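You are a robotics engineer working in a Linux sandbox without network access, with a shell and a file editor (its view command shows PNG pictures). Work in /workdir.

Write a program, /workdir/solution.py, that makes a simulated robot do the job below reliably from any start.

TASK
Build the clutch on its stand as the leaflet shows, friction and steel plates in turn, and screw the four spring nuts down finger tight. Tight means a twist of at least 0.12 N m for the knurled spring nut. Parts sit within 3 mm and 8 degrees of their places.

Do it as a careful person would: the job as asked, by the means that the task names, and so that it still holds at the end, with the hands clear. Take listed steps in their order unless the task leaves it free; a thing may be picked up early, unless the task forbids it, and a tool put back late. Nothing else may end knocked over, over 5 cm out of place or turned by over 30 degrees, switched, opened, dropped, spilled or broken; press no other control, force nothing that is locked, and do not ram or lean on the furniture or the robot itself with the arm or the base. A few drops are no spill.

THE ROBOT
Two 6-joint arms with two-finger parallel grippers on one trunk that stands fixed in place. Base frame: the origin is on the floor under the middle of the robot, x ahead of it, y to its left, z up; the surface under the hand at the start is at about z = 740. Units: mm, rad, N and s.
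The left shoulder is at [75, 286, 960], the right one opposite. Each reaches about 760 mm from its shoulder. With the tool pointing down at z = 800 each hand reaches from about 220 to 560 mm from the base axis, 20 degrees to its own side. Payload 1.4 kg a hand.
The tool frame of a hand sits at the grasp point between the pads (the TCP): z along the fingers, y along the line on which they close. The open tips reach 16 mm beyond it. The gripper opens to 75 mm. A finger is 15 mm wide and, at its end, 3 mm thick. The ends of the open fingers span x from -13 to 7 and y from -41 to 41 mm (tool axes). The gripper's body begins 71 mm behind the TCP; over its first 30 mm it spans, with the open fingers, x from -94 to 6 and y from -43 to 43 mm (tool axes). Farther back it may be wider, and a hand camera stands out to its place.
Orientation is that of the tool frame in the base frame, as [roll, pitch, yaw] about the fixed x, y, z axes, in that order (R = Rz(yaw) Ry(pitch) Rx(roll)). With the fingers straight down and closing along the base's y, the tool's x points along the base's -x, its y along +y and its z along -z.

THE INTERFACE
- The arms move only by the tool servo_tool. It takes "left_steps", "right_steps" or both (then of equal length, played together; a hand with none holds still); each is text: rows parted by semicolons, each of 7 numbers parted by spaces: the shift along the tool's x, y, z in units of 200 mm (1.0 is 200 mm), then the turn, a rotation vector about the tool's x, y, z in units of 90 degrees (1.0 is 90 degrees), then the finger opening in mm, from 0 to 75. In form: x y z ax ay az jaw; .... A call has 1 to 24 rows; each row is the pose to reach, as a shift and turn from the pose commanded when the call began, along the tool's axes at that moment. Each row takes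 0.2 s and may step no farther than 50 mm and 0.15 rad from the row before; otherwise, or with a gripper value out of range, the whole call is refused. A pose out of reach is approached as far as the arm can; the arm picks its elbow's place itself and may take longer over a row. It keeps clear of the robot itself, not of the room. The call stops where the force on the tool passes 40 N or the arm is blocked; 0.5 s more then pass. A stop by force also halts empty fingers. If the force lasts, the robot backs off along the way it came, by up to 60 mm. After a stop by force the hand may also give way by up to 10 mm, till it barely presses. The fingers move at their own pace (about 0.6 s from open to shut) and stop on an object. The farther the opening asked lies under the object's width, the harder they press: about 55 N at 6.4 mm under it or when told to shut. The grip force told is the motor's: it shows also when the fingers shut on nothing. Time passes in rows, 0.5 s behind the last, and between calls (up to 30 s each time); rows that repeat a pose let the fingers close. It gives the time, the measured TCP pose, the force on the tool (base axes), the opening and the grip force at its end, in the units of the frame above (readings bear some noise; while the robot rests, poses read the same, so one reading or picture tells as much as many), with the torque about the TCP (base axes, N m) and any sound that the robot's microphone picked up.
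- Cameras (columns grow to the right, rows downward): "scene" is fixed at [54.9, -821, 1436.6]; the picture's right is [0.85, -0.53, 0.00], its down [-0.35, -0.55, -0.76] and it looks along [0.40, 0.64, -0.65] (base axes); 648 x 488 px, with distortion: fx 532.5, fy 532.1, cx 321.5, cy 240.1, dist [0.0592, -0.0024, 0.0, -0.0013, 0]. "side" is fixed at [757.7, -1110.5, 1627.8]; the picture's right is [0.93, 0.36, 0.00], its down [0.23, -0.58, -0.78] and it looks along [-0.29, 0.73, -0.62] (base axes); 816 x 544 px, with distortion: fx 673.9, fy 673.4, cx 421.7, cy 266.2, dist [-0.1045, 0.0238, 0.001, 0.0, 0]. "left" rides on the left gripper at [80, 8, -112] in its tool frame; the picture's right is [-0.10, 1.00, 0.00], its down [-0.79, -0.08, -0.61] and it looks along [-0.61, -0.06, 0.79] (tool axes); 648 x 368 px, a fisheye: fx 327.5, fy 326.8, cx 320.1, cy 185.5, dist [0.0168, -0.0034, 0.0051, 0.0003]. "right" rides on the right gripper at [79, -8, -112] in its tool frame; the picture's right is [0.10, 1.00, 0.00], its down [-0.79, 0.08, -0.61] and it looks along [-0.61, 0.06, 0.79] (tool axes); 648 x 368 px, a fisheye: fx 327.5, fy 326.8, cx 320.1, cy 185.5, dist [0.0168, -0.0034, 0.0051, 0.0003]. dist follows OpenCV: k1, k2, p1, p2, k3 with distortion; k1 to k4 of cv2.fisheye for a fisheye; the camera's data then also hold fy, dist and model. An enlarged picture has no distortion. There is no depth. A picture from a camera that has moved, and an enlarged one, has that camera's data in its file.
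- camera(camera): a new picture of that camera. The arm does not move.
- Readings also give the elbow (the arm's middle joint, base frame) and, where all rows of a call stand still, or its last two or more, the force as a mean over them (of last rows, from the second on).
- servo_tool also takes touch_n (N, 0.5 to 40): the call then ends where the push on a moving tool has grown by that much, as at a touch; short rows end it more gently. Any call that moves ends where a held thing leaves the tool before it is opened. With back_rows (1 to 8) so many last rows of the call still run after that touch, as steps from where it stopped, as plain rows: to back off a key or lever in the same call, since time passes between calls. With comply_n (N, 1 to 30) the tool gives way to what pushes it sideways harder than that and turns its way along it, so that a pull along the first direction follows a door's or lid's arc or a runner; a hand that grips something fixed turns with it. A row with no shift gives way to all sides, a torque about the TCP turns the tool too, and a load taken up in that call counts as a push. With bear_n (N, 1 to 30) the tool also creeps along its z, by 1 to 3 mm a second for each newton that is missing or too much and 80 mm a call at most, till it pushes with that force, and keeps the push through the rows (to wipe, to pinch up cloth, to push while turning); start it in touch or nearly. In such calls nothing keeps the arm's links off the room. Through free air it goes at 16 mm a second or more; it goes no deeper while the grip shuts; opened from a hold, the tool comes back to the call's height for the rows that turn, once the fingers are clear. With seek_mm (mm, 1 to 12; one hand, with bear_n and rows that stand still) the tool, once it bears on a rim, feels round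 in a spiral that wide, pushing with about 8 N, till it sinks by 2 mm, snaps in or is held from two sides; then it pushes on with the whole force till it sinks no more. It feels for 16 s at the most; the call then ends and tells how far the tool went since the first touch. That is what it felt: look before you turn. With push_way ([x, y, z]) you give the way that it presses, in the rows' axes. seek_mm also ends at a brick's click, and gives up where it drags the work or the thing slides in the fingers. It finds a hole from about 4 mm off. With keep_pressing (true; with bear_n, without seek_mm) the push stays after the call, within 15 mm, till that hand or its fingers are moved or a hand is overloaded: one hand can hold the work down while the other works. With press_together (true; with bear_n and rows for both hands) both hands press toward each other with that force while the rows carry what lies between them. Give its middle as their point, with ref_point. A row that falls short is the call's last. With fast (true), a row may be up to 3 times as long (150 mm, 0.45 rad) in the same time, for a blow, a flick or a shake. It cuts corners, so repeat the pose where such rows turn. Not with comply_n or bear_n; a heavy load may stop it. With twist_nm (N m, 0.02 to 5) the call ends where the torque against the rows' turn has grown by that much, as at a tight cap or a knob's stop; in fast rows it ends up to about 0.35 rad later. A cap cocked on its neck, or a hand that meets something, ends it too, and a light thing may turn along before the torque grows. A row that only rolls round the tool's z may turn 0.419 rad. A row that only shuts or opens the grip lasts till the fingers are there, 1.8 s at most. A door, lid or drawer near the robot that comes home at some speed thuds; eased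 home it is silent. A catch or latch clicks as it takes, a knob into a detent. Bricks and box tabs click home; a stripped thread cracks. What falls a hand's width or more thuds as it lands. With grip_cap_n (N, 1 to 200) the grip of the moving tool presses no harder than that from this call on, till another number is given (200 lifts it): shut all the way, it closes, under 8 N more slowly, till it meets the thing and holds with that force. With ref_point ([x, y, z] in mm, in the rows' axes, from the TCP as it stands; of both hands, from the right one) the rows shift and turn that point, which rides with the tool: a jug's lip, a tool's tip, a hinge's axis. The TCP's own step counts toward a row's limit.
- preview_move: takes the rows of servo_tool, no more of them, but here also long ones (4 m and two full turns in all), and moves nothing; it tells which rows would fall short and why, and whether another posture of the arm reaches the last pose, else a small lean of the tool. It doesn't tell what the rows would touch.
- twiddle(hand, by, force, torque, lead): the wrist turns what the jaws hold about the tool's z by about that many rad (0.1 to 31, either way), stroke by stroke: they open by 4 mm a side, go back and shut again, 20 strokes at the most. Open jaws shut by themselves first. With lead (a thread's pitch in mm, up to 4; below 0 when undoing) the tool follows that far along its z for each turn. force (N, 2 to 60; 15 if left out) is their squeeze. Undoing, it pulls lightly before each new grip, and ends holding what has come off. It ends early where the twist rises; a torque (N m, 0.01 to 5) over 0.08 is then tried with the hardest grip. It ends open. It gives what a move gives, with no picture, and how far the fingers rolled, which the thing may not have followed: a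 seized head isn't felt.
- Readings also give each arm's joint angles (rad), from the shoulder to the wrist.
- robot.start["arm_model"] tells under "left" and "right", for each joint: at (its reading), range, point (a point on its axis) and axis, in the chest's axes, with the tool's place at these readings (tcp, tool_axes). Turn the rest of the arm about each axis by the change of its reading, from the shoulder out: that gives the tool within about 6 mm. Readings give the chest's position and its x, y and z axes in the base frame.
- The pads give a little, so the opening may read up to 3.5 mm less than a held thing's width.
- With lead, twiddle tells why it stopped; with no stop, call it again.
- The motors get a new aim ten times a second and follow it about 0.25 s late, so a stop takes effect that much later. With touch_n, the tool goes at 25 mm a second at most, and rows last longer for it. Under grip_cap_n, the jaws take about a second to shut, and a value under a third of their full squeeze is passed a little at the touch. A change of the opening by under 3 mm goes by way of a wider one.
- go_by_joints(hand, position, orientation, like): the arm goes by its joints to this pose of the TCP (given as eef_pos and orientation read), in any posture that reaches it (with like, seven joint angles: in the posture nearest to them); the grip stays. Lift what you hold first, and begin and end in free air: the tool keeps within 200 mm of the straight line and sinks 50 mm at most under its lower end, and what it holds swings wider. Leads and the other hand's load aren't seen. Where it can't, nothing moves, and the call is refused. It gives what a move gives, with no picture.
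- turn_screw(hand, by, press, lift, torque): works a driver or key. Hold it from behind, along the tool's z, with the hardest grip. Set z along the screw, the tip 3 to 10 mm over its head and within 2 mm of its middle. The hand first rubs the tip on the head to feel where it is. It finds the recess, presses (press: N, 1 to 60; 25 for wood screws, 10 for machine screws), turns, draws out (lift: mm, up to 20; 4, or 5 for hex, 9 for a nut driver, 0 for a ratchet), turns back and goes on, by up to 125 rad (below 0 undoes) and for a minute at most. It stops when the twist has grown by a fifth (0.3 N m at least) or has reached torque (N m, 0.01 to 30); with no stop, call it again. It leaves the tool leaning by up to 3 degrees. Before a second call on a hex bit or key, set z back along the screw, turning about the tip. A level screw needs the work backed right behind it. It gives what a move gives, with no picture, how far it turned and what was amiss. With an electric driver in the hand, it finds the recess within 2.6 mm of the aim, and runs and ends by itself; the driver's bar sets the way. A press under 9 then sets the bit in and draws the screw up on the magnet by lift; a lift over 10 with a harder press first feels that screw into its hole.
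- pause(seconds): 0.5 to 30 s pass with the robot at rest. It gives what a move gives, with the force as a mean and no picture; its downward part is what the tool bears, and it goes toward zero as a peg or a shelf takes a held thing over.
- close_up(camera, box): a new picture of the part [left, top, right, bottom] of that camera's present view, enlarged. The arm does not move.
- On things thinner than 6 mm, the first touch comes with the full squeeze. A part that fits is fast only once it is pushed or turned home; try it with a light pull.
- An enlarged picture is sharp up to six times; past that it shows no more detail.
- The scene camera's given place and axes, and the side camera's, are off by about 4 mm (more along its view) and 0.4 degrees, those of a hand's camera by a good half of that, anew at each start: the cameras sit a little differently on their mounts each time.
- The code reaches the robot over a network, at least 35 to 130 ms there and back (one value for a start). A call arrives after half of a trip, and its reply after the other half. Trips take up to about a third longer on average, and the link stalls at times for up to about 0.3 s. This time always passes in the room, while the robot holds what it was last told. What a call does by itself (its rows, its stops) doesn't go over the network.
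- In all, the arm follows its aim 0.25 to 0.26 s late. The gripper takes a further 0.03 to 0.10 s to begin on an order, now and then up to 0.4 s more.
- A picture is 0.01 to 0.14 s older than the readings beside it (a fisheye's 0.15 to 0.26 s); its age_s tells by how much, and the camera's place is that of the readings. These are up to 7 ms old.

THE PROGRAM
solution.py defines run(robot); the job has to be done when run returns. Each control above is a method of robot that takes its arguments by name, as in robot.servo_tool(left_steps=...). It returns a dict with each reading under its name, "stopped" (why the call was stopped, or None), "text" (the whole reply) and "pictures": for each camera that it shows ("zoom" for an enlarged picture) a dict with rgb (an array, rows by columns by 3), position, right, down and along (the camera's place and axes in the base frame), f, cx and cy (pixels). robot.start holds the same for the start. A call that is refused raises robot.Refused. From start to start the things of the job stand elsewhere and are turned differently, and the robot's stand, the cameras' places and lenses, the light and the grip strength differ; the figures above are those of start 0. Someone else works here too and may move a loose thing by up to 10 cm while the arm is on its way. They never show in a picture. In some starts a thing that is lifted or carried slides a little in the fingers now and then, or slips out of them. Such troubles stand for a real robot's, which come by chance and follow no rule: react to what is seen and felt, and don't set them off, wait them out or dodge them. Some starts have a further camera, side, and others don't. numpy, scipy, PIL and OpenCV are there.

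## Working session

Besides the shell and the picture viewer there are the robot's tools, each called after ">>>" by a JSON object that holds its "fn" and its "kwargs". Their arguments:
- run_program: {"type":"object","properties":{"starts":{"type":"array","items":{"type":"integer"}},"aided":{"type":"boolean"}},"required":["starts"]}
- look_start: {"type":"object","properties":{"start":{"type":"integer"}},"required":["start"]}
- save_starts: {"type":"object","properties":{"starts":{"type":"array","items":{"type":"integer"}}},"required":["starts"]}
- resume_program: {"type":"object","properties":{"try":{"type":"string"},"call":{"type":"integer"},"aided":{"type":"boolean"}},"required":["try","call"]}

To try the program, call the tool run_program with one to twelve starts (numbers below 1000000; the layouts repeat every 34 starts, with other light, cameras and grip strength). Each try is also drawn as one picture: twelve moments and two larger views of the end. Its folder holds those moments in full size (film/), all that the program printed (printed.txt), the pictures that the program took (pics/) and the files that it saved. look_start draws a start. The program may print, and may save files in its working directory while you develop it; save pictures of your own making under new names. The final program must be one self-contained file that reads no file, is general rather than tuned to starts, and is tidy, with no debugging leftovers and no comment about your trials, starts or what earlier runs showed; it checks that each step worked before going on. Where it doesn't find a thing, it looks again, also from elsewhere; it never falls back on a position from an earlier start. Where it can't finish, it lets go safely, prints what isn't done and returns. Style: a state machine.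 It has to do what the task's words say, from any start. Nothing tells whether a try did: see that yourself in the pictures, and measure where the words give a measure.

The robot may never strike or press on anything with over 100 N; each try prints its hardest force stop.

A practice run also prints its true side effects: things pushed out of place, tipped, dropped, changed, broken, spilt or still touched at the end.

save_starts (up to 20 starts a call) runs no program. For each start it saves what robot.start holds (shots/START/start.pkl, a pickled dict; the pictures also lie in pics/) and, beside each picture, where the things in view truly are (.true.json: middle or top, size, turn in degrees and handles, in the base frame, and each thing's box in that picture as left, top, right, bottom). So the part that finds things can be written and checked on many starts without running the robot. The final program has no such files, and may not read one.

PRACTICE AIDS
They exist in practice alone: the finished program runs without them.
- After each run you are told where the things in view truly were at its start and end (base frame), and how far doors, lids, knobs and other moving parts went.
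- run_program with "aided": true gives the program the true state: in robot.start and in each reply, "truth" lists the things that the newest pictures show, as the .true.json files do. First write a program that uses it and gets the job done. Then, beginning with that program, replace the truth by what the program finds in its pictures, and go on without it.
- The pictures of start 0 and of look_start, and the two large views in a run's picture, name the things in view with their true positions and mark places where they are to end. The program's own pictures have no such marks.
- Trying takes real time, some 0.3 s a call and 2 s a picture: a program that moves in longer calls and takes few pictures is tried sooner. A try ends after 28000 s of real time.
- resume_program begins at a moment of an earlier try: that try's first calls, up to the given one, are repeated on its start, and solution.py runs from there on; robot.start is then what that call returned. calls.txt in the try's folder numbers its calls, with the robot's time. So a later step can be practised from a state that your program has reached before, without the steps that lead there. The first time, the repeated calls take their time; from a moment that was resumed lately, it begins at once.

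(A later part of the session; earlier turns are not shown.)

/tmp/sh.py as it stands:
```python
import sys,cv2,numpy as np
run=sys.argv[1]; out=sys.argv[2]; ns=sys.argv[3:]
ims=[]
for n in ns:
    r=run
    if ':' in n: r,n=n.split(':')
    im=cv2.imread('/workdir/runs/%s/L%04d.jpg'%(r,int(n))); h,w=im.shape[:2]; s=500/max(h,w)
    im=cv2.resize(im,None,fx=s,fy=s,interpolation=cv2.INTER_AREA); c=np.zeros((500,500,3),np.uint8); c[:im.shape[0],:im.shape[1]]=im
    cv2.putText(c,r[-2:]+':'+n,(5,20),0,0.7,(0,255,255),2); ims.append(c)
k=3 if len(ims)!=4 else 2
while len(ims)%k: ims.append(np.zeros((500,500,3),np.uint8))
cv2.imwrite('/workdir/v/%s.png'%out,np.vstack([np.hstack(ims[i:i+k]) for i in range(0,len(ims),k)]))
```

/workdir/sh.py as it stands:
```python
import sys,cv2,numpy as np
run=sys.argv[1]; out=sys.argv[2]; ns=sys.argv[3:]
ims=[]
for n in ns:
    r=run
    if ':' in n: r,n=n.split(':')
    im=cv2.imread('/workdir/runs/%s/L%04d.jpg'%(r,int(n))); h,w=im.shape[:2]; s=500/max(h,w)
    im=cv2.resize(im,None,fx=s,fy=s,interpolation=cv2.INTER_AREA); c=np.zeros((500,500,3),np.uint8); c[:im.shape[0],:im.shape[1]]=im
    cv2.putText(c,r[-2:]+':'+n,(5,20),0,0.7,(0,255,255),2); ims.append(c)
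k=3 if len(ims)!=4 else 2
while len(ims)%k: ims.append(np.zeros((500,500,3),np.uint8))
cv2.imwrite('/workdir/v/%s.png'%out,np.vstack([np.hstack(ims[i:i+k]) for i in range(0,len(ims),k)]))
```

```bash
cd /workdir; ./lg 039_start42 630 645 | cut -c1-200; grep -m3 "known" runs/039_start67/log.txt | cut -c1-900; grep -m12 "found" runs/039_start67/log.txt | cut -c1-400; ./lg 039_start42 325 430 | grep -v " mate \| part m" | cut -c1-200
```

```text
 L632 enter<fit m=0.29 n=1734 [-0.6 -0.7 -0.4 -0.1 -0.2 0. ] held [-16.7 -17.8 45.2] TRUE [-19. -20. 47.] y-129 t1
 let go at [-16.7 -17.8 45.2] tilt 0 [0.1 1.3 4.8]
[634] t1063 w2117 #13 CHECK
 L636 see_site<check m=0.29 n=2335 [-0.1 -1. 1.9 0.1 -0.6 0. ]
 mate basket [0.2 -0.4 29.9] [0. -1. 9.5] y-105 t0 hub [0.3 0.2 91. ] [0. 0. 19.8] y1 t0 releas [0.3 0.2 16. ] [1. 1. 47.] y97 t0
 L636 placed m=0.32 n=136 [0.6 -0.1 -0.5 0.6 -1.5 0. ] TRUE [-18. -20. 42.] y-126 t0
[636] t1065 w2124 #14 LOOK right spring[-245. -124. -16.] t0 y2 m0.71 r23 yaw 38 tilt -12 w15 TRUE [-243. -123. -26.] y-18 t0
 L638 look<advance m=0.39 n=201 [-3.6 -0. -1.1 0.1 -0.9 -0.2]
 L638 found spring_nut[-254. -67. -20.] t0 y-2 m0.64; spring[-245. -124. -16.] t1 y3 m0.75
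[638] t1072 w2136 #14 PICK right spring[-245. -124. -16.] t1 y3 m0.75 r23 yaw 38 tilt -12 w15 TRUE [-243. -123. -26.] y-18 t0
 L641 part m=0.18 n=264 [3.3 3.6 0.1]
Pick: the spring is not where it was
[641] t1079 w2145 #14 RECOVER
[642] t1082 w2151 #14 LOOK right spring[-245. -124. -16.] t1 y3 m0.75 r23 yaw -38 tilt -12 w15 TRUE [-243. -123. -26.] y-18 t0
Look: no clear way for the arm
[642] t1082 w2151 #14 RECOVER
[643] t1086 w2159 #14 LOOK right spring[-245. -124. -16.] t1 y3 m0.75 r23 yaw -38 tilt -12 w15 TRUE [-243. -123. -26.] y-18 t0
Look: no clear way for the arm
[643] t1086 w2159 #14 RECOVER
[644] t1091 w2167 #14 LOOK right spring[-245. -124. -16.] t1 y3 m0.75 r23 yaw -38 tilt -12 w15 TRUE [-243. -123. -26.] y-18 t0
Look: no clear way for the arm
[644] t1091 w2168 #14 RECOVER
[645] t1096 w2175 #14 LOOK right spring[-245. -124. -16.] t1 y3 m0.75 r23 yaw -38 tilt -12 w15 TRUE [-243. -123. -26.] y-18 t0
Look: no clear way for the arm
[645] t1096 w2176 #14 RECOVER
   known thrust_washer[-188.  113.   -8.] t0 y0 m0.72; spring[-92. -14.  -6.] t0 y-4 m0.71; steel_plate[  13. -360.   -6.] t0 y-0 m0.69; steel_plate[-145. -360.   -6.] t0 y-0 m0.68; spring[-215.  -53.   -6.] t0 y-0 m0.68; lifter_pin[-256.  310.  -17.] t0 y-1 m0.67; spring_nut[ -62. -148.  -10.] t0 y4 m0.67; spring_nut[ 13.  89. -10.] t0 y9 m0.64; spring_nut[-33. 110. -10.] t0 y-7 m0.63; spring[-238.   74.  -16.] t0 y5 m0.63; spring[-174. -134.   -6.] t0 y0 m0.63; spring_nut[-111. -145.   -7.] t32 y151 m0.61; lifter_pin[-105. -238.   -7.] t0 y9 m0.61; release_bearing[-154.  -79.  -11.] t0 y-0 m0.54; pressure_plate[  12. -215.   -6.] t0 y1 m0.49; friction_plate[ 13. 215.  -7.] t0 y0 m0.43; basket[-144.  215.   -1.] t0 y0 m0.41; friction_plate[-145.  360.   -6.] t0 y0 m0.40; friction_plate[ 13. 360.  -7.] t0 y0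 m0.39 leaflet [178.8 -14.9  -2. ] 228
   known lifter_pin[-104. -237.   -7.] t0 y5 m0.73; thrust_washer[-188.  113.   -8.] t0 y0 m0.72; spring[-92. -14.  -6.] t0 y-4 m0.71; spring[-238.   75.  -16.] t0 y0 m0.70; spring[-173. -134.   -6.] t0 y-3 m0.70; spring[-215.  -53.   -6.] t0 y-7 m0.70; spring_nut[ 14.  89. -10.] t0 y-3 m0.68; spring_nut[-111. -144.   -6.] t23 y139 m0.68; spring_nut[ -62. -148.  -10.] t0 y9 m0.68; release_bearing[-153.  -78.  -13.] t0 y3 m0.67; lifter_pin[-256.  310.  -17.] t0 y-1 m0.67; spring_nut[-33. 111. -10.] t0 y10 m0.65; steel_plate[-143. -360.   -7.] t0 y0 m0.62; steel_plate[  14. -360.   -7.] t0 y-0 m0.60; pressure_plate[  12. -215.   -6.] t0 y1 m0.49; hub[-196. -206.   12.] t0 y-1 m0.46; friction_plate[ 13. 215.  -7.] t0 y0 m0.43; basket[-144.  215.   -2.] t0 y-0 m0.42; friction_plate[-145.  360.   -6.] t0 y0 m0.40; friction_plate[ 13. 361.  -7.] t0 y-0 m0.40 leaflet [178.8 -14.9  -2. ] 228
   known lifter_pin[-104. -237.   -7.] t0 y-7 m0.73; thrust_washer[-188.  113.   -8.] t0 y4 m0.72; spring[-92. -14.  -6.] t0 y-4 m0.71; spring[-173. -134.   -6.] t0 y-2 m0.71; spring[-238.   75.  -16.] t0 y0 m0.70; spring[-215.  -53.   -6.] t0 y-1 m0.70; spring_nut[-111. -144.   -6.] t23 y139 m0.68; spring_nut[ -62. -148.  -10.] t0 y9 m0.68; release_bearing[-153.  -78.  -13.] t0 y-4 m0.68; spring_nut[ 14.  89. -10.] t0 y-3 m0.68; lifter_pin[-256.  310.  -17.] t0 y-1 m0.67; spring_nut[-33. 110. -10.] t0 y9 m0.66; steel_plate[-143. -360.   -7.] t0 y0 m0.62; steel_plate[  14. -360.   -7.] t0 y-0 m0.61; pressure_plate[  14. -215.   -7.] t0 y-0 m0.48; hub[-196. -206.   12.] t0 y-1 m0.46; friction_plate[ 13. 215.  -7.] t0 y0 m0.43; basket[-144.  215.   -2.] t0 y-0 m0.42; friction_plate[-145.  360.   -6.] t0 y0 m0.40; friction_plate[ 13. 360.  -7.] t0 y-0 m0.40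 leaflet [178.8 -14.9  -2. ] 228
   L30 found steel_plate[-197. -204.   -9.] t0 y26 m0.46; steel_plate[-144. -361.   -9.] t0 y-0 m0.51; pressure_plate[  11. -215.   -7.] t0 y-2 m0.42; spring_nut[-33. 110. -11.] t0 y-6 m0.58; spring_nut[-111. -145.   -7.] t32 y151 m0.61; spring_nut[ 13.  89. -10.] t0 y-9 m0.55; spring_nut[ -63. -149.  -10.] t0 y12 m0.58; spring[-215.  -54.   -6.] t0 y1 m0.68; spring[-174. -135.   -6.] t0 y2 m0.57;
   L32 found pressure_plate[  12. -215.   -6.] t0 y1 m0.49; spring_nut[ -62. -148.  -10.] t0 y4 m0.67; spring_nut[-33. 110. -11.] t0 y-11 m0.61; spring_nut[ 13.  89. -11.] t0 y-10 m0.59; spring[-92. -14.  -6.] t0 y-4 m0.71
   L34 found steel_plate[  13. -360.   -6.] t0 y-0 m0.69; lifter_pin[-105. -237.   -7.] t0 y1 m0.52
   L36 found steel_plate[-145. -360.   -6.] t0 y-0 m0.68; spring[-174. -134.   -6.] t0 y0 m0.63; lifter_pin[-105. -238.   -7.] t0 y9 m0.61
   L39 found basket[-145.  215.   -1.] t0 y-0 m0.39; friction_plate[ 10. 359.  -6.] t0 y-0 m0.27; spring[-238.   74.  -16.] t0 y5 m0.63; spring[-215.  -53.   -6.] t0 y-0 m0.68
   L41 found friction_plate[ 14. 215.  -7.] t0 y-0 m0.39; spring_nut[-33. 110. -10.] t0 y-7 m0.63; spring_nut[ 13.  89. -11.] t0 y7 m0.62
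   L43 found friction_plate[ 13. 215.  -7.] t0 y0 m0.43; friction_plate[ 13. 360.  -7.] t0 y0 m0.39; spring_nut[ 13.  89. -10.] t0 y9 m0.64
   L45 found basket[-144.  215.   -1.] t0 y0 m0.41; friction_plate[-145.  360.   -6.] t0 y0 m0.40; lifter_pin[-256.  310.  -17.] t0 y-1 m0.67
   L47 found spring[-238.   75.  -17.] t0 y1 m0.65; spring[-215.  -53.   -6.] t0 y-7 m0.70
   L49 found 
   L51 found spring_nut[ 13.  89. -10.] t0 y4 m0.65
   L53 found spring_nut[ 14.  89. -10.] t0 y-3 m0.68
 L325 look<advance m=0.38 n=365 [-4.6 5.6 -4.3 0.3 -0.2 -0.6]
 L325 found friction_plate[14. 360. -7.] t0 y0 m0.49
[325] t537 w968 #8 PICK left friction_plate[14. 360. -7.] t0 y0 m0.49 r24 yaw 90 tilt 30 w15 TRUE [13. 360. -9.5] y-90 t0
 sink left -1.4 [-1.5 0.4 0. ]
 L336 hold [-0.6 -0.5 0.2 -0. 0.5 0.1] tilt 0.3 open 14.6 sq 47 TRUE [13. 360. 36.5] y-90 t0
[336] t555 w989 #8 FIT
[336] t555 w989 #8 STAGE
 let go at [-117.3 222.7 -8.9] tilt 1 [-0.4 0.1 1.3]
[344] t575 w1015 #8 LOOK left friction_plate[-117. 223. -14.] t0 y-131 m0.49 r27 yaw -41 tilt 30 w15
 L346 look<advance m=0.48 n=108 [-3. 1.6 -0.5 0.4 0. -0.2]
 L346 found friction_plate[-114. 221. -14.] t0 y3 m0.47
[346] t577 w1018 #8 PICK left friction_plate[-114. 221. -14.] t0 y3 m0.47 r27 yaw -42 tilt 30 w15 TRUE [-114. 221. -16.5] y139 t0
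 sink left 3.3 [-2.2 2.7 7.4]
 L358 hold [0.6 0.4 -0.6 -0. -0.1 0. ] tilt 0.6 open 14.3 sq 53 TRUE [-117. 223. 25.5] y138 t1
[358] t595 w1049 #8 FIT
[358] t595 w1049 #8 STAGE
 let go at [-120.5 224.4 -15.7] tilt 1 [-0.7 -0.5 1.1]
[366] t610 w1067 #8 LOOK left friction_plate[-120. 224. -14.] t0 y4 m0.47 r27 yaw 4 tilt 30 w15
 L368 look<advance m=0.41 n=196 [-4.9 2.7 0.7 -0.3 -0.2 -0.7]
 L368 found friction_plate[-115. 222. -15.] t0 y4 m0.46
[368] t613 w1071 #8 PICK left friction_plate[-115. 222. -15.] t0 y4 m0.46 r27 yaw -41 tilt 30 w15 TRUE [-116. 223. -16.5] y139 t0
 sink left 3.4 [-1.8 2.9 7. ]
 L381 hold [-0.6 -1. -0.7 0.1 0. -0.2] tilt 0.7 open 14.0 sq 51 TRUE [-120. 226. 24.5] y139 t1
[381] t634 w1104 #8 FIT
[381] t634 w1104 #8 STAGE
 let go at [-119.1 223.9 -14.2] tilt 1 [-0.4 0.3 0.4]
[390] t650 w1126 #8 LOOK left friction_plate[-119. 224. -14.] t0 y3 m0.46 r27 yaw 3 tilt 30 w15
 L392 look<advance m=0.40 n=184 [-5.1 2.6 0.4 -0.3 -0.1 -0.7]
 L392 found friction_plate[-114. 222. -15.] t0 y4 m0.45
[392] t653 w1129 #8 PICK left friction_plate[-114. 222. -15.] t0 y4 m0.45 r27 yaw 4 tilt 30 w15 TRUE [-115. 222. -16.5] y138 t0
 sink left 3.2 [-3.8 1.7 8.3]
 L404 hold [-0.8 -0.5 -0.6 -0.1 0.1 -0.2] tilt 0.8 open 14.5 sq 47 TRUE [-119. 223. 25.5] y138 t1
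[404] t672 w1155 #8 FIT
[404] t672 w1155 #8 STAGE
 let go at [-120.2 224. -16.1] tilt 1 [-1.1 1.2 1.4]
[413] t690 w1211 #8 LOOK left friction_plate[-120. 224. -14.] t0 y-42 m0.45 r27 yaw -87 tilt 30 w15
 L415 look<advance m=0.51 n=113 [-1.7 0.7 -3.2 -0.5 -0.2 -0.7]
 L415 found friction_plate[-117. 224. -11.] t0 y3 m0.47
[415] t693 w1225 #8 PICK left friction_plate[-117. 224. -11.] t0 y3 m0.47 r27 yaw 3 tilt 30 w15 TRUE [-116. 222. -16.5] y93 t0
 sink left 3.0 [-1.7 2.3 5.3]
 L427 hold [0.1 -1.2 -0.5 -0. -0. 0. ] tilt 0.4 open 13.9 sq 52 TRUE [-120. 222. 25.5] y93 t0
[427] t713 w1278 #8 FIT
[427] t713 w1278 #8 STAGE
 let go at [-119. 223.8 -14.3] tilt 0 [-0.8 1.3 0.8]
```

```bash
cd /workdir; grep -n "lifter_pin\[-256" runs/039_start67/log.txt | grep found | cut -c1-60; grep "found" runs/039_start67/log.txt | grep "\-25[0-9]\.  3[01]" | cut -c1-200; python3 sh.py 039_start67 a 45 039_start42:641 039_start54:487 039_start54:484 039_start41:645 039_start63:551; ./lg 039_start54 478 600 | grep -v " mate " | cut -c1-200
```

```text
19:   L45 found basket[-144.  215.   -1.] t0 y0 m0.41; frict
   L45 found basket[-144.  215.   -1.] t0 y0 m0.41; friction_plate[-145.  360.   -6.] t0 y0 m0.40; lifter_pin[-256.  310.  -17.] t0 y-1 m0.67
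 L478 look<advance m=0.45 n=146 [-4.9 -5.4 1.6 -0.1 0.5 -0.3]
 L478 found
[478] t804 w1498 #10 SURVEY
[480] t807 w1505 #10 LOOK right release_bearing[-176. -450. -22.] t0 y-0 m0.36 r25 yaw -90 tilt 30 w28 TRUE [-176. -450. -20.] y-156 t26
 L482 look<advance m=0.44 n=146 [-5.1 -4.6 0.5 -0.1 0.5 -0.1]
 L482 found
[482] t810 w1512 #10 SURVEY
[484] t812 w1518 #10 PICK right release_bearing[-177. -451. -23.] t0 y-0 m0.36 r27 yaw -90 tilt 30 w28 TRUE [-176. -450. -20.] y-156 t26
 L487 part m=0.10 n=448 [-4.2 1.3 4.3]
Pick: the release bearing is not where it was
[487] t818 w1527 #10 RECOVER
[488] t821 w1533 #10 LOOK right release_bearing[-177. -451. -23.] t0 y-0 m0.36 r23 yaw -90 tilt 30 w28 TRUE [-176. -450. -20.] y-156 t26
 L490 look<advance m=0.44 n=140 [-4.5 -4.7 1.2 0. 0.4 -0.1]
 L490 found
[490] t824 w1538 #10 SURVEY
[494] t829 w1552 #10 LOOK right release_bearing[-176. -455. -12.] t90 y120 m0.43 r18 yaw -60 tilt 50 w28 stage TRUE [-176. -450. -20.] y-156 t26
 L496 look<advance m=0.45 n=131 [-3.9 -4.8 1.2 0.3 0. 0.3]
 L496 found
[496] t832 w1559 #10 SURVEY
[500] t837 w1571 #10 LOOK right release_bearing[-176. -454. -12.] t89 y121 m0.42 r18 yaw -59 tilt 50 w28 stage TRUE [-176. -450. -20.] y-156 t26
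 L502 look<advance m=0.44 n=131 [-4.1 -4.7 1.4 0.4 -0. 0.2]
 L502 found
[502] t841 w1577 #10 SURVEY
[506] t846 w1590 #10 PICK right release_bearing[-176. -454. -12.] t89 y121 m0.42 r18 yaw -59 tilt 50 w28 stage TRUE [-176. -450. -20.] y-156 t26
 L509 part m=0.05 n=458 [2.3 -2.1 -1. ]
Pick: the release bearing is not where it was
[509] t853 w1601 #10 RECOVER
[510] t855 w1606 #10 LOOK right release_bearing[-176. -454. -12.] t89 y121 m0.42 r15 yaw -59 tilt 50 w28 stage TRUE [-176. -450. -20.] y-156 t26
 L512 look<advance m=0.42 n=128 [-3.1 -3.7 1.2 0.5 0. 0.2]
 L512 found
[512] t860 w1615 #10 SURVEY
[516] t865 w1628 #10 LOOK right release_bearing[-176. -454. -12.] t89 y121 m0.42 r15 yaw -59 tilt 50 w28 stage TRUE [-176. -450. -20.] y-156 t26
 L518 look<advance m=0.42 n=130 [-5.6 -4.4 -1. 0.3 0.2 0.2]
 L518 found
[518] t868 w1635 #10 SURVEY
[522] t873 w1648 #10 LOOK right release_bearing[-176. -454. -12.] t90 y120 m0.43 r15 yaw -60 tilt 50 w28 stage TRUE [-176. -450. -20.] y-156 t26
 L524 look<advance m=0.39 n=134 [-5.8 -4.1 -1.7 0.4 0.1 0.2]
 L524 found
[524] t877 w1657 #10 SURVEY
[528] t882 w1671 #10 PICK right release_bearing[-176. -454. -12.] t89 y121 m0.43 r16 yaw -59 tilt 50 w28 stage TRUE [-176. -450. -20.] y-156 t26
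 L531 part m=0.06 n=459 [-0.1 0.5 0.3]
Pick: the release bearing is not where it was
[531] t888 w1683 #10 RECOVER
[532] t891 w1689 #10 LOOK right release_bearing[-176. -454. -12.] t89 y121 m0.43 r13 yaw -59 tilt 50 w28 stage TRUE [-176. -450. -20.] y-156 t26
 L534 look<advance m=0.42 n=123 [-3.1 -4.5 1.4 0.3 0.1 0.1]
 L534 found
[534] t895 w1697 #10 SURVEY
[538] t900 w1711 #10 LOOK right release_bearing[-176. -454. -12.] t89 y121 m0.42 r13 yaw -59 tilt 50 w28 stage TRUE [-176. -450. -20.] y-156 t26
 L540 look<advance m=0.46 n=120 [-4.8 -4.7 -0.4 0.3 0.1 0.2]
 L540 found
[540] t904 w1718 #10 SURVEY
[544] t909 w1730 #10 LOOK right release_bearing[-176. -454. -12.] t89 y120 m0.43 r13 yaw -60 tilt 50 w28 stage TRUE [-176. -450. -20.] y-156 t26
 L546 look<advance m=0.45 n=121 [-4. -4.8 0.4 0.3 0.1 0.1]
 L546 found
[546] t912 w1736 #10 SURVEY
[550] t917 w1748 #10 PICK right release_bearing[-176. -454. -12.] t90 y121 m0.42 r13 yaw -59 tilt 50 w28 stage TRUE [-176. -450. -20.] y-156 t26
 L553 part m=0.05 n=442 [-2.7 4.5 2.4]
Pick: the release bearing is not where it was
[553] t924 w1756 #10 RECOVER
[554] t926 w1762 #10 LOOK right release_bearing[-176. -454. -12.] t90 y121 m0.42 r12 yaw -87 tilt 38 w28 stage TRUE [-176. -450. -20.] y-156 t26
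 L556 look<advance m=0.42 n=136 [-5. -5.4 1.6 0.2 0. 0.2]
 L556 found
[556] t930 w1768 #10 SURVEY
[560] t935 w1779 #10 LOOK right release_bearing[-176. -454. -12.] t90 y121 m0.42 r12 yaw -87 tilt 38 w28 stage TRUE [-176. -450. -20.] y-156 t26
 L562 look<advance m=0.43 n=139 [-4.4 -4.9 1.6 0.1 0.4 -0. ]
 L562 found
[562] t939 w1787 #10 SURVEY
[566] t944 w1797 #10 LOOK right release_bearing[-176. -454. -12.] t89 y121 m0.43 r12 yaw -87 tilt 38 w28 stage TRUE [-176. -450. -20.] y-156 t26
 L568 look<advance m=0.43 n=137 [-4.5 -4.4 1.2 0.2 0.4 -0. ]
 L568 found
[568] t948 w1804 #10 SURVEY
[572] t953 w1814 #10 PICK right release_bearing[-176. -454. -12.] t89 y121 m0.42 r12 yaw -87 tilt 38 w28 stage TRUE [-176. -450. -20.] y-156 t26
 L575 part m=0.06 n=475 [-3.2 -3. -3.8]
Pick: the release bearing is not where it was
[575] t960 w1823 #10 RECOVER
[576] t962 w1828 #10 LOOK right release_bearing[-176. -454. -12.] t89 y121 m0.42 r11 yaw -31 tilt 38 w28 stage TRUE [-176. -450. -20.] y-156 t26
 L578 look<advance m=0.51 n=171 [-3.9 -2.9 3.4 -0.1 0.2 0. ]
 L578 found release_bearing[-179. -449. -15.] t30 y-87 m0.39
[578] t967 w1837 #10 PICK right release_bearing[-179. -449. -15.] t30 y-87 m0.39 r14 yaw -87 tilt 30 w28 stage TRUE [-176. -450. -20.] y-156 t26
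 L581 part m=0.23 n=454 [0.6 -2.2 -2.2]
 L584 part m=0.22 n=445 [-0.5 1.4 0.9]
 sink left 0.2 [-0.8 -0.2 0.6]
 L592 hold [1.8 -1.5 3.2 -4.7 -0.6 -0.2] tilt 25.5 open 26.3 sq 45 TRUE [-175. -450. 28.] y-154 t27
[592] t993 w1878 #10 STAGE
 let go at [-162.3 -272.1 -8.7] tilt 10 [0.9 0.3 1.2]
[600] t1010 w1927 #10 LOOK right release_bearing[-162. -272. -12.] t0 y-36 m0.39 r26 yaw -30 tilt 30 w28
```

View /workdir/v/a.png

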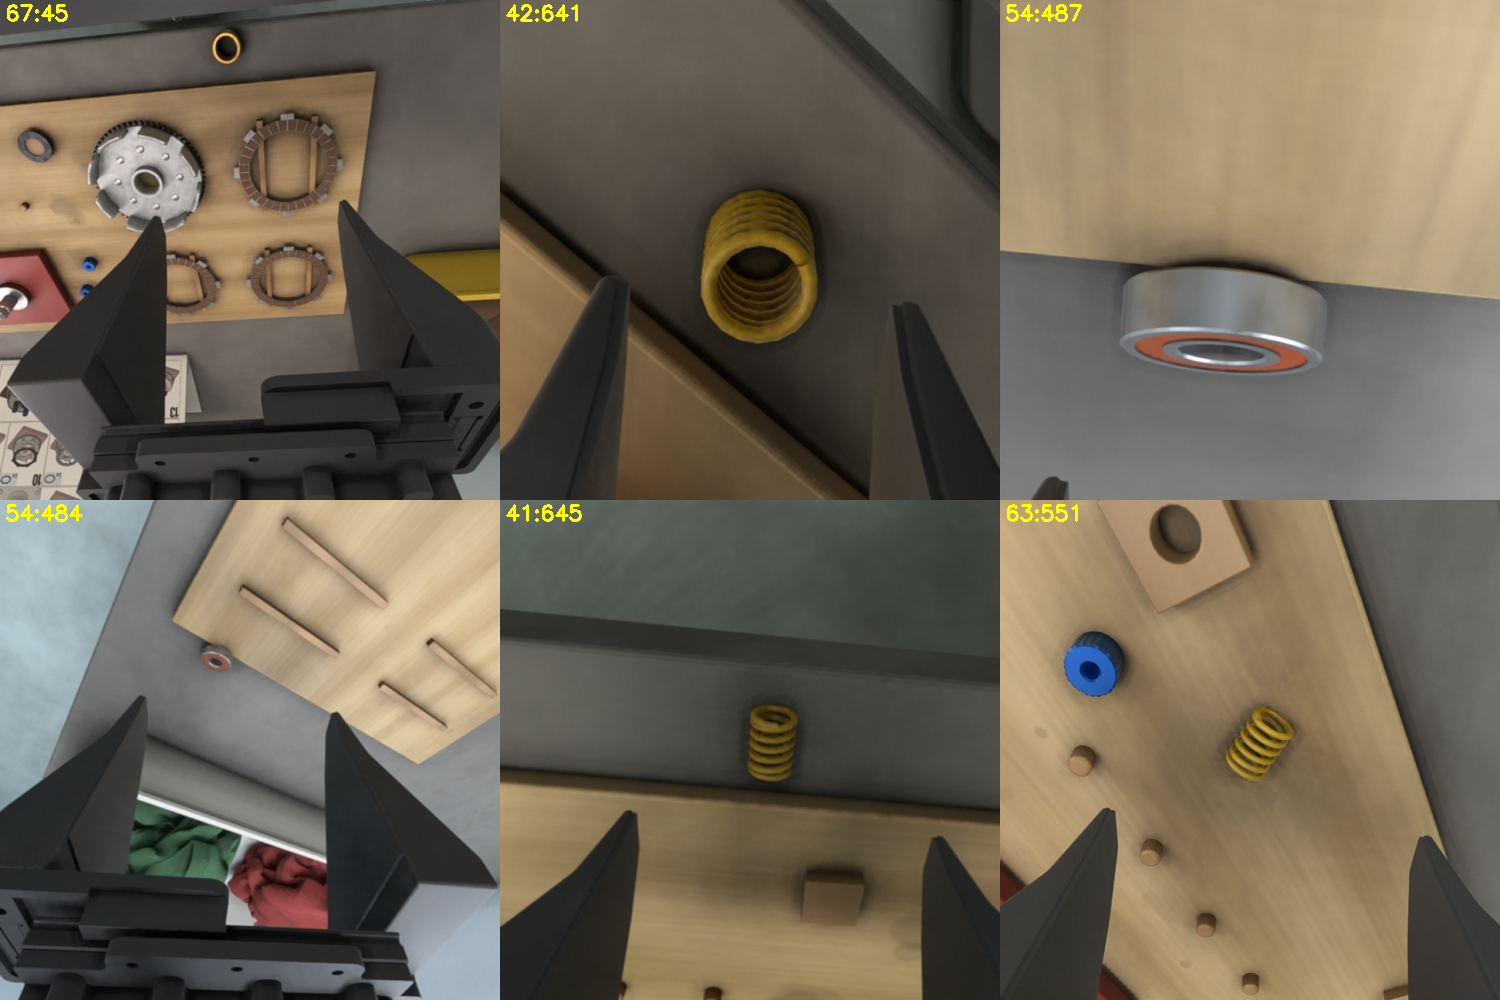

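```bash
cd /workdir; wc src/*.py; cat src/a_geometry.py src/b_shapes.py
```

```text
   139    639   4992 src/a_geometry.py
   235   1789  12272 src/b_shapes.py
   178   1188   9294 src/c_vision.py
   229   1359  11182 src/d_arm.py
   200   1228   9008 src/e_room.py
   235   1601  11994 src/f_finding.py
   291   2249  15384 src/g_plan.py
   147    975   7834 src/h_rig.py
   230   1439  11938 src/i_hand.py
   322   1605  14321 src/j_job.py
  2206  14072 108219 total
from copy import copy
from enum import Enum, auto

import cv2
import numpy as np
from numpy.linalg import inv, norm
from scipy.optimize import least_squares
from scipy.spatial import ConvexHull
from scipy.spatial.transform import Rotation

# ---------------------------------------------------------------------------
# Geometry. Lengths are in mm and poses are 4 x 4 matrices. The work is done in
# the stand's frame: its origin is on the shaft's axis, at the top of the red base.
# ---------------------------------------------------------------------------

DEG = np.pi / 180
EX, EY, EZ = np.eye(3)
ORIGIN = np.eye(4)


def unit(v):
    return v / np.maximum(norm(v, axis=-1, keepdims=True), 1e-12)


def rot(vector):
    return Rotation.from_rotvec(np.array(vector, float)).as_matrix()


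def rotvec(R):
    return Rotation.from_matrix(np.array(R)).as_rotvec()


def pose(place=(0, 0, 0), R=np.eye(3)):
    T = np.eye(4)
    T[:3, :3], T[:3, 3] = R, place
    return T


def spin(degrees):
    return pose(R=rot(EZ * degrees * DEG))


def raised(T, height):
    return pose(EZ * height) @ T


def turned(T, degrees, centre):
    """T turned about the upright line through centre."""
    return pose(centre) @ spin(degrees) @ pose(-centre) @ T


def carry(T, points):
    return np.asarray(points, float) @ T[:3, :3].T + T[:3, 3]


def nudged(T, step):
    """T shifted by step[:3] and turned about its own origin by step[3:]."""
    return pose(T[:3, 3] + step[:3], rot(step[3:]) @ T[:3, :3])


def step_to(A, B):
    """The step that nudges A into B."""
    return np.r_[B[:3, 3] - A[:3, 3], rotvec(B[:3, :3] @ A[:3, :3].T)]


def yaw_of(T):
    return np.arctan2(T[1, 0] - T[0, 1], T[0, 0] + T[1, 1]) / DEG


def tilt_of(T):
    return np.arccos(np.clip(T[2, 2], -1, 1)) / DEG


def wrap(angle, period=360):
    return (angle + period / 2) % period - period / 2


def hand_pose(place, yaw=0, tilt=0, lean=0):
    """Fingers down; tilt swings the tips away from the camera, about the closing line."""
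    R = rot(EZ * yaw * DEG) @ rot(-EY * tilt * DEG) @ rot(EX * lean * DEG)
    return pose(place, R @ np.diag([-1.0, 1, -1]))


class Chain:
    """Kinematics of one arm, for many joint vectors at once."""

    JOINTS = [0, 1, 3, 4, 5, 6]

    def __init__(self, model, chest):
        self.zero = np.array(model["at"])[self.JOINTS]
        self.low, self.high = np.array(model["range"])[self.JOINTS].T
        self.points = np.array(model["point"])[self.JOINTS] + chest
        self.axes = unit(np.array(model["axis"])[self.JOINTS])
        self.home = pose(np.array(model["tcp"]) + chest, rot(rotvec(np.array(model["tool_axes"]).T)))
        self.twists = np.zeros((6, 4, 4))
        for twist, axis, point in zip(self.twists, self.axes, self.points):
            twist[:3, :3] = np.cross(np.eye(3), axis)
            twist[:3, 3] = np.cross(point, axis)

    def frames(self, q):
        """Tool poses, and a point and the direction of each joint's axis."""
        turn = (np.atleast_2d(q) - self.zero)[..., None, None]
        links = np.eye(4) + np.sin(turn) * self.twists + (1 - np.cos(turn)) * (self.twists @ self.twists)
        for j in range(1, 6):
            links[:, j] = links[:, j - 1] @ links[:, j]
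        points = np.einsum("njab,jb->nja", links[..., :3, :3], self.points) + links[..., :3, 3]
        axes = np.einsum("njab,jb->nja", links[..., :3, :3], self.axes)
        return links[:, 5] @ self.home, points, axes

    def tool(self, q):
        T = self.frames(q)[0]
        return T if np.ndim(q) > 1 else T[0]

    def guess(self, targets):
        wrist = targets[:, :3, 3] - 190 * targets[:, :3, 2] - self.points[0]
        q = np.tile([0, 0.6, 1.2, 1.3, np.pi / 2, 0], (len(targets), 1))
        q[:, 0] = np.arctan2(wrist[:, 1], wrist[:, 0])
        heading = np.arctan2(-targets[:, 0, 1], targets[:, 1, 1])
        q[:, 5] = np.clip(wrap(q[:, 0] - heading, 2 * np.pi), self.low[5], self.high[5])
        return q

    def solve(self, targets, seed=None):
        """Joint vectors for the tool poses, and which of them reach their pose."""
        q = self.guess(targets) if seed is None else np.array(np.broadcast_to(seed, (len(targets), 6)))
        todo = np.arange(len(q))
        for _ in range(40):
            T, points, axes = self.frames(q[todo])
            turn = rotvec(targets[todo, :3, :3] @ T[:, :3, :3].transpose(0, 2, 1))
            error = np.c_[targets[todo, :3, 3] - T[:, :3, 3], 200 * turn]
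            J = np.concatenate([np.cross(axes, T[:, None, :3, 3] - points), 200 * axes], 2)
            step = np.linalg.solve(J @ J.transpose(0, 2, 1) + 9 * np.eye(6), J @ error[..., None])[..., 0]
            step /= np.maximum(1, np.abs(step).max(1, keepdims=True) / 0.35)
            q[todo] = np.clip(q[todo] + step, self.low, self.high)
            todo = todo[np.abs(error).max(1) > 0.02]
            if not len(todo):
                break
        reached = np.ones(len(q), bool)
        reached[todo] = False
        return q, reached


# ---------------------------------------------------------------------------
# Shapes: what each thing looks like, as rings and convex blocks about its z.
# ---------------------------------------------------------------------------

def ring(inner, outer, bottom, top, x=0, y=0):
    return x, y, inner, outer, bottom, top


def tube(inner, outer, bottom, top, chamfer, countersink):
    """Two rings that make one with its outer and inner rims broken."""
    low = max(chamfer, countersink)
    return [ring(inner, outer, bottom + low, top - low), ring(inner + countersink, outer - chamfer, bottom, top)]


def block(*layers):
    """Corners of a convex block from its rectangles (z, x from, x to, half width in y)."""
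    return np.array([(x, y, z) for z, x0, x1, w in layers for x in (x0, x1) for y in (-w, w)], float)


def cuboid(x, y, half_x, half_y, bottom, top):
    return block(*[(z, x - half_x, x + half_x, half_y) for z in (bottom, top)]) + y * EY


def around(count, corners, first=0):
    return [carry(spin(first + 360 * k / count), corners) for k in range(count)]


def alone(shape):
    return [(shape, ORIGIN)]


class Shape:
    """Gives the edges that an eye sees of a solid, and tells what the solid hides."""

    SKIN = 0.15

    def __init__(self, rings=(), blocks=(), circles=(), lines=(), spacing=2.0):
        self.rings, self.spacing = np.array(rings, float).reshape(-1, 6), spacing
        circles, lines, faces = list(circles), list(lines), []
        for x, y, inner, outer, bottom, top in self.rings:
            circles += [(x, y, r, z) for r in (inner, outer) if r for z in (bottom, top)]
        for corners in blocks:
            hull = ConvexHull(corners)
            faces.append(np.unique(hull.equations.round(5), axis=0))
            for i, j in np.ndindex(hull.neighbors.shape):
                k = hull.neighbors[i, j]
                if k > i and hull.equations[i, :3] @ hull.equations[k, :3] < 0.97:
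                    lines.append(corners[np.delete(hull.simplices[i], j)])
        most = max(map(len, faces), default=1)
        self.faces = np.array([np.resize(f, (most, 4)) for f in faces]).reshape(-1, most, 4)
        pieces = [self.circle(*c) for c in circles] + [self.line(*ends) for ends in lines]
        self.creases = np.vstack(pieces)

    def circle(self, x, y, radius, z):
        a = np.linspace(0, 2 * np.pi, int(2 * np.pi * radius / self.spacing) + 4, endpoint=False)
        c, s, o = np.cos(a), np.sin(a), 0 * a
        return np.c_[x + radius * c, y + radius * s, z + o, -s, c, o]

    def line(self, a, b):
        a, b = np.array(a, float), np.array(b, float)
        count = int(round(norm(b - a) / self.spacing))
        along = (np.arange(count)[:, None] + 0.5) / max(count, 1)
        return np.c_[a + along * (b - a), np.tile(unit(b - a), (count, 1))]

    def edges(self, eye):
        """Points and tangents of the edges in view of the eye, in the shape's frame."""
        pieces = [self.creases]
        for x, y, _, radius, bottom, top in self.rings:
            dx, dy = eye[:2] - (x, y)
            if np.hypot(dx, dy) > 1.05 * radius:
                for side in (-1, 1):
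                    a = np.arctan2(dy, dx) + side * np.arccos(radius / np.hypot(dx, dy))
                    foot = x + radius * np.cos(a), y + radius * np.sin(a)
                    pieces.append(self.line((*foot, bottom), (*foot, top)))
        edges = np.vstack(pieces)
        edges = edges[~self.hides(eye, edges[:, :3])]
        return edges[:, :3], edges[:, 3:]

    def hides(self, eye, points, skin=SKIN):
        """Which points the solid, shrunk by skin, hides from the eye."""
        way = eye - points + 1e-7
        x, y, inner, outer, bottom, top = self.rings.T[..., None]
        px, py, flat = points[:, 0] - x, points[:, 1] - y, (way[:, :2] ** 2).sum(1)
        nearest = -(px * way[:, 0] + py * way[:, 1]) / flat
        miss = px ** 2 + py ** 2 - nearest ** 2 * flat
        wall = np.sqrt(np.maximum((outer - skin) ** 2 - miss, 0) / flat)
        bore = np.sqrt(np.maximum((inner > 0) * (inner + skin) ** 2 - miss, 0) / flat)
        a, b = (bottom + skin - points[:, 2]) / way[:, 2], (top - skin - points[:, 2]) / way[:, 2]
        enter = np.maximum(np.maximum(np.minimum(a, b), nearest - wall), 0)
        leave = np.minimum(np.minimum(np.maximum(a, b), nearest + wall), 1)
        hidden = ((leave > enter) & ((enter < nearest - bore) | (leave > nearest + bore))).any(0)
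        if len(self.faces):
            rate = self.faces[..., :3] @ way.T
            cross = -(self.faces[..., :3] @ points.T + self.faces[..., 3:] + skin) / rate
            enter = np.where(rate < 0, cross, 0).max(1)
            hidden |= (np.where(rate > 0, cross, 1).min(1) > np.maximum(enter, 0)).any(0)
        return hidden


class Coil:
    """Gives the edges that an eye sees of a wire wound about z, whose heights are given after so many turns."""

    def __init__(self, radius, wire, turns, heights):
        t = np.linspace(0, turns[-1], 240)
        self.core = np.c_[radius * np.cos(2 * np.pi * t), radius * np.sin(2 * np.pi * t), np.interp(t, turns, heights)]
        self.wire, self.along = wire, unit(np.gradient(self.core, axis=0))

    def edges(self, eye):
        side = self.wire * unit(np.cross(self.along, eye - self.core))
        points = np.vstack([self.core + side, self.core - side])
        to_core = self.core - points[:, None]
        ahead = (to_core @ unit(eye - points)[..., None])[..., 0]
        seen = ~((ahead > 1.5 * self.wire) & ((to_core ** 2).sum(2) - ahead ** 2 < 1.1 * self.wire ** 2)).any(1)
        return points[seen], np.vstack([self.along] * 2)[seen]


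def finger_shape():
    """The finger on the tool's +y side as the hand camera sees it, with its pad at y = 0."""
    layers = [(15.5, -2.25, 6, 2.55), (13, -7.25, 6.5, 2.75), (0, -19, 6.5, 5), (-12, -25.5, 6.5, 7),
              (-30, -38.5, 6.5, 14.5), (-48, -50.5, 6.5, 22)]
    corners = [np.array([(x, y, z) for x in (x0, x1) for y in (0, t)], float) for z, x0, x1, t in layers]
    pairs = list(zip(corners, corners[1:]))
    shape = Shape(blocks=[np.vstack(pair) for pair in pairs], spacing=1)
    lines = [(a[3], b[3]) for a, b in pairs] + [(a[0], b[0]) for a, b in pairs[:4]]
    lines += [corners[0][ends] for ends in ([2, 3], [0, 2], [0, 1])]
    shape.creases = np.vstack([shape.line(*ends) for ends in lines])
    return shape


def basket_shape():
    def half(side):
        layers = (8.1, 0, 0), (26.5, 0, 0), (29, 2.5, 1.5)
        return np.array([(x, side * y, z) for z, cut, thin in layers for x, y in (
            (51.4 + thin, 0), (55.15, 0), (49.7 + thin + cut / 5, 13.4 - cut), (53.15 + cut / 5, 14.1 - cut))])
    rivets = [(33.1 * np.cos(a), 33.1 * np.sin(a), 4, 8.6) for a in np.arange(8) * np.pi / 4]
    return Shape([ring(13.5, 58.8, 0, 5.3), ring(13.5, 16, 5.3, 18.3), ring(16, 54.9, 5.3, 8.1)],
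                 around(8, half(1), 22.5) + around(8, half(-1), 22.5), rivets, spacing=2.5)


def hub_shape():
    posts = [ring(0, *size, *post) for post in POSTS for size in ((4.5, 16.5, 40.75), (3, 42.25, 52.25))]
    teeth = around(12, block((3.75, 33, 38.3, 3.75), (14.75, 33, 38.3, 3.75), (18.5, 33, 35, 0.3)))
    square = around(4, [(6.5, -6.5, 16.5), (6.5, 6.5, 16.5)])
    return Shape([ring(0, 49.75, 0, 3.75), ring(32, 34, 3.75, 18.5), ring(0, 32, 3.75, 16.5)] + posts,
                 teeth, lines=square, spacing=2.5)


def steel_plate_shape():
    tooth = block(*[(z, x, x, half) for x, half in ((36.4, 4.4), (39.7, 5)) for z in (0, 1.6)])
    shape = Shape([ring(39.4, 49.3, 0, 1.6)], around(12, tooth, 15))
    x, y = shape.creases[:, :2].T
    seams = (abs(np.hypot(x, y) - 39.6) < 0.45) & (abs(wrap(np.arctan2(y, x) / DEG, 30)) > 7.7)
    shape.creases = shape.creases[~seams]
    return shape


def pressure_plate_shape():
    return Shape([ring(9, 49.2, 0, 7), ring(14.9, 17.4, 7, 16.9), ring(9, 14.9, 7, 12.1)],
                 around(4, block((7, 30.1, 46.4, 1.25), (8.2, 30.1, 46.4, 1.25))),
                 [(*post, 5.3, 7) for post in POSTS])


class Kind:
    """A sort of part. Its origin is the middle of its underside.

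    period: the turn in degrees after which it looks alike, 0 if it is round.
    grip: its width between the pads, the height of the pinch, and how far the fingertips
    reach below the pinch. bulk: rings that enclose it. detail: its shape from close by.
    turns: those about its axis that are hard to tell apart.
    """

    def __init__(self, name, shape, period, grip, bulk=None, detail=None, turns=(0,)):
        self.name, self.shape, self.period = name, shape, period
        self.detail, self.turns = alone(detail or shape), turns
        self.width, self.pinch, self.reach = grip
        self.bulk = shape.rings * (1, 1, 0, 1, 1, 1) if bulk is None else np.array(bulk, float)
        self.radius, self.height = self.bulk[:, 3].max(), self.bulk[:, 5].max()
        self.large = self.radius > 30
        self.grain = 1 if self.large else 0.5
        a = np.arange(16) * np.pi / 8
        self.skin = np.vstack([np.c_[x + r * np.cos(a), y + r * np.sin(a), z + 0 * a]
                               for x, y, _, r, *ends in self.bulk[:3] for z in np.linspace(*ends, 2 if self.large else 5)])


POSTS = [(18.75, 18.75), (18.75, -18.75), (-18.75, 18.75), (-18.75, -18.75)]
PITCH = 1  # of the studs on the hub's posts
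FINGER = finger_shape()
PALM = Shape(blocks=[block((-100, -94, 10, 75), (-53, -94, 10, 75))])
SHELF = 0, 0, 164, 434, 798, 860  # the robot's own shelf, on which its arms stand, in its base frame
TRUNK = Shape(blocks=[cuboid(*np.add(SHELF, (0, 0, 6, 6, 0, 0)))], spacing=100)
STAND = Shape(
    [ring(0, 20.8, 0, 10), ring(0, 8.4, 10, 29.7)],
    [block((-12, -60.65, 60.65, 60.65), (0, -59.85, 59.85, 59.85)),
     block((29.7, -5.9, 5.9, 5.9), (38.6, -5.9, 5.9, 5.9), (42.5, -3.1, 3.1, 3.1))],
    spacing=3)

# The stand's board, with the rails, pegs and block that are made to hold the parts.
BOARD_TOP, TABLE_TOP, RAIL_TOP = -16, -26, -9.5
BOARD = -65.5, 0, 161, 440, TABLE_TOP, BOARD_TOP
BLOCK = -188, -112.5, 14.5, 14.5, BOARD_TOP, -3
RAILS = [(x, y + side, 51, 3.2, BOARD_TOP, RAIL_TOP) for side in (-26, 26)
         for x, y in ((14.5, 215), (14.5, 360), (-142.5, 360), (14.5, -360), (-142.5, -360))]
PEGS = [ring(0, 4, BOARD_TOP, RAIL_TOP, -120, y) for y in (-66.5, -22, 22, 66.5)]
PEDESTAL = ring(0, 14, BOARD_TOP, -9, -187.5, 112.5)
TRAY = Shape(PEGS, [cuboid(*box) for box in [BOARD, BLOCK] + RAILS], [(*BLOCK[:2], 6, BLOCK[5])], spacing=3)

BUSH = Kind("bush", Shape(tube(8.9, 12.06, 0, 18.1, 1, 0.7), spacing=1), 0, (24, 11, 6))
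BASKET = Kind("basket", basket_shape(), 45, (32, 15, 4.5),
              [ring(0, 58.5, 0, 6.5), ring(0, 16, 0, 18.3), ring(51, 55.2, 0, 29)])
WASHER = Kind("thrust washer", Shape([ring(9, 16, 0, 1.9)], spacing=1), 0, (32, 1, 4))
HUB = Kind("hub", hub_shape(), 90, (62, 34, 9),
           [ring(0, 49.75, 0, 3.75), ring(0, 38.3, 0, 18.5)]
           + [ring(0, radius, 0, top, *post) for post in POSTS for radius, top in ((4.5, 41), (3, 52.5))])
FRICTION_PLATE = Kind(
    "friction plate", Shape([ring(39.8, 49.5, 0, 3)], around(8, block((0.7, 48.5, 54.9, 6), (2.5, 48.5, 54.9, 6)))),
    45, (9.75, 1.5, 4.5), [ring(39.8, 55, 0, 3)])
STEEL_PLATE = Kind("steel plate", steel_plate_shape(), 30, (13, 0.8, 4.2), [ring(36.3, 49.5, 0, 2)], turns=(0, 15))
PRESSURE_PLATE = Kind("pressure plate", pressure_plate_shape(), 90, (35, 14.5, 4.5),
                      [ring(0, 49.5, 0, 6), ring(0, 17.5, 0, 17)])
BEARING = Kind(
    "release bearing",
    Shape(tube(6.05, 14, 0, 8, 0.35, 0.4), circles=[(0, 0, r, z) for r in (8.25, 12) for z in (0, 8)], spacing=1),
    0, (28, 6, 3.5))
SPRING = Kind("spring", Shape([ring(5.45, 7.3, 0.7, 19.3)], spacing=0.8), 0, (14.6, 10.5, 5.5), [ring(0, 7.3, 0, 20)],
              Coil(6.5, 0.9, (0, 0.3, 5.3, 5.6), (0.9, 0.9, 19.1, 19.1)), range(0, 360, 30))
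NUT = Kind("spring nut", Shape(tube(2.6, 8, 0, 11.8, 0.6, 0.6), spacing=0.8), 0, (16, 7.5, 5))
PIN = Kind("lifter pin", Shape([ring(0, 5.65, 0, 10.2), ring(0, 9, 10.2, 18.3)], spacing=0.8), 0, (18, 15, 4))
PLATES = FRICTION_PLATE, STEEL_PLATE


def fingers(opening):
    side = pose(EY * opening / 2)
    return [(FINGER, side), (FINGER, np.diag([1.0, -1, 1, 1]) @ side)]
```

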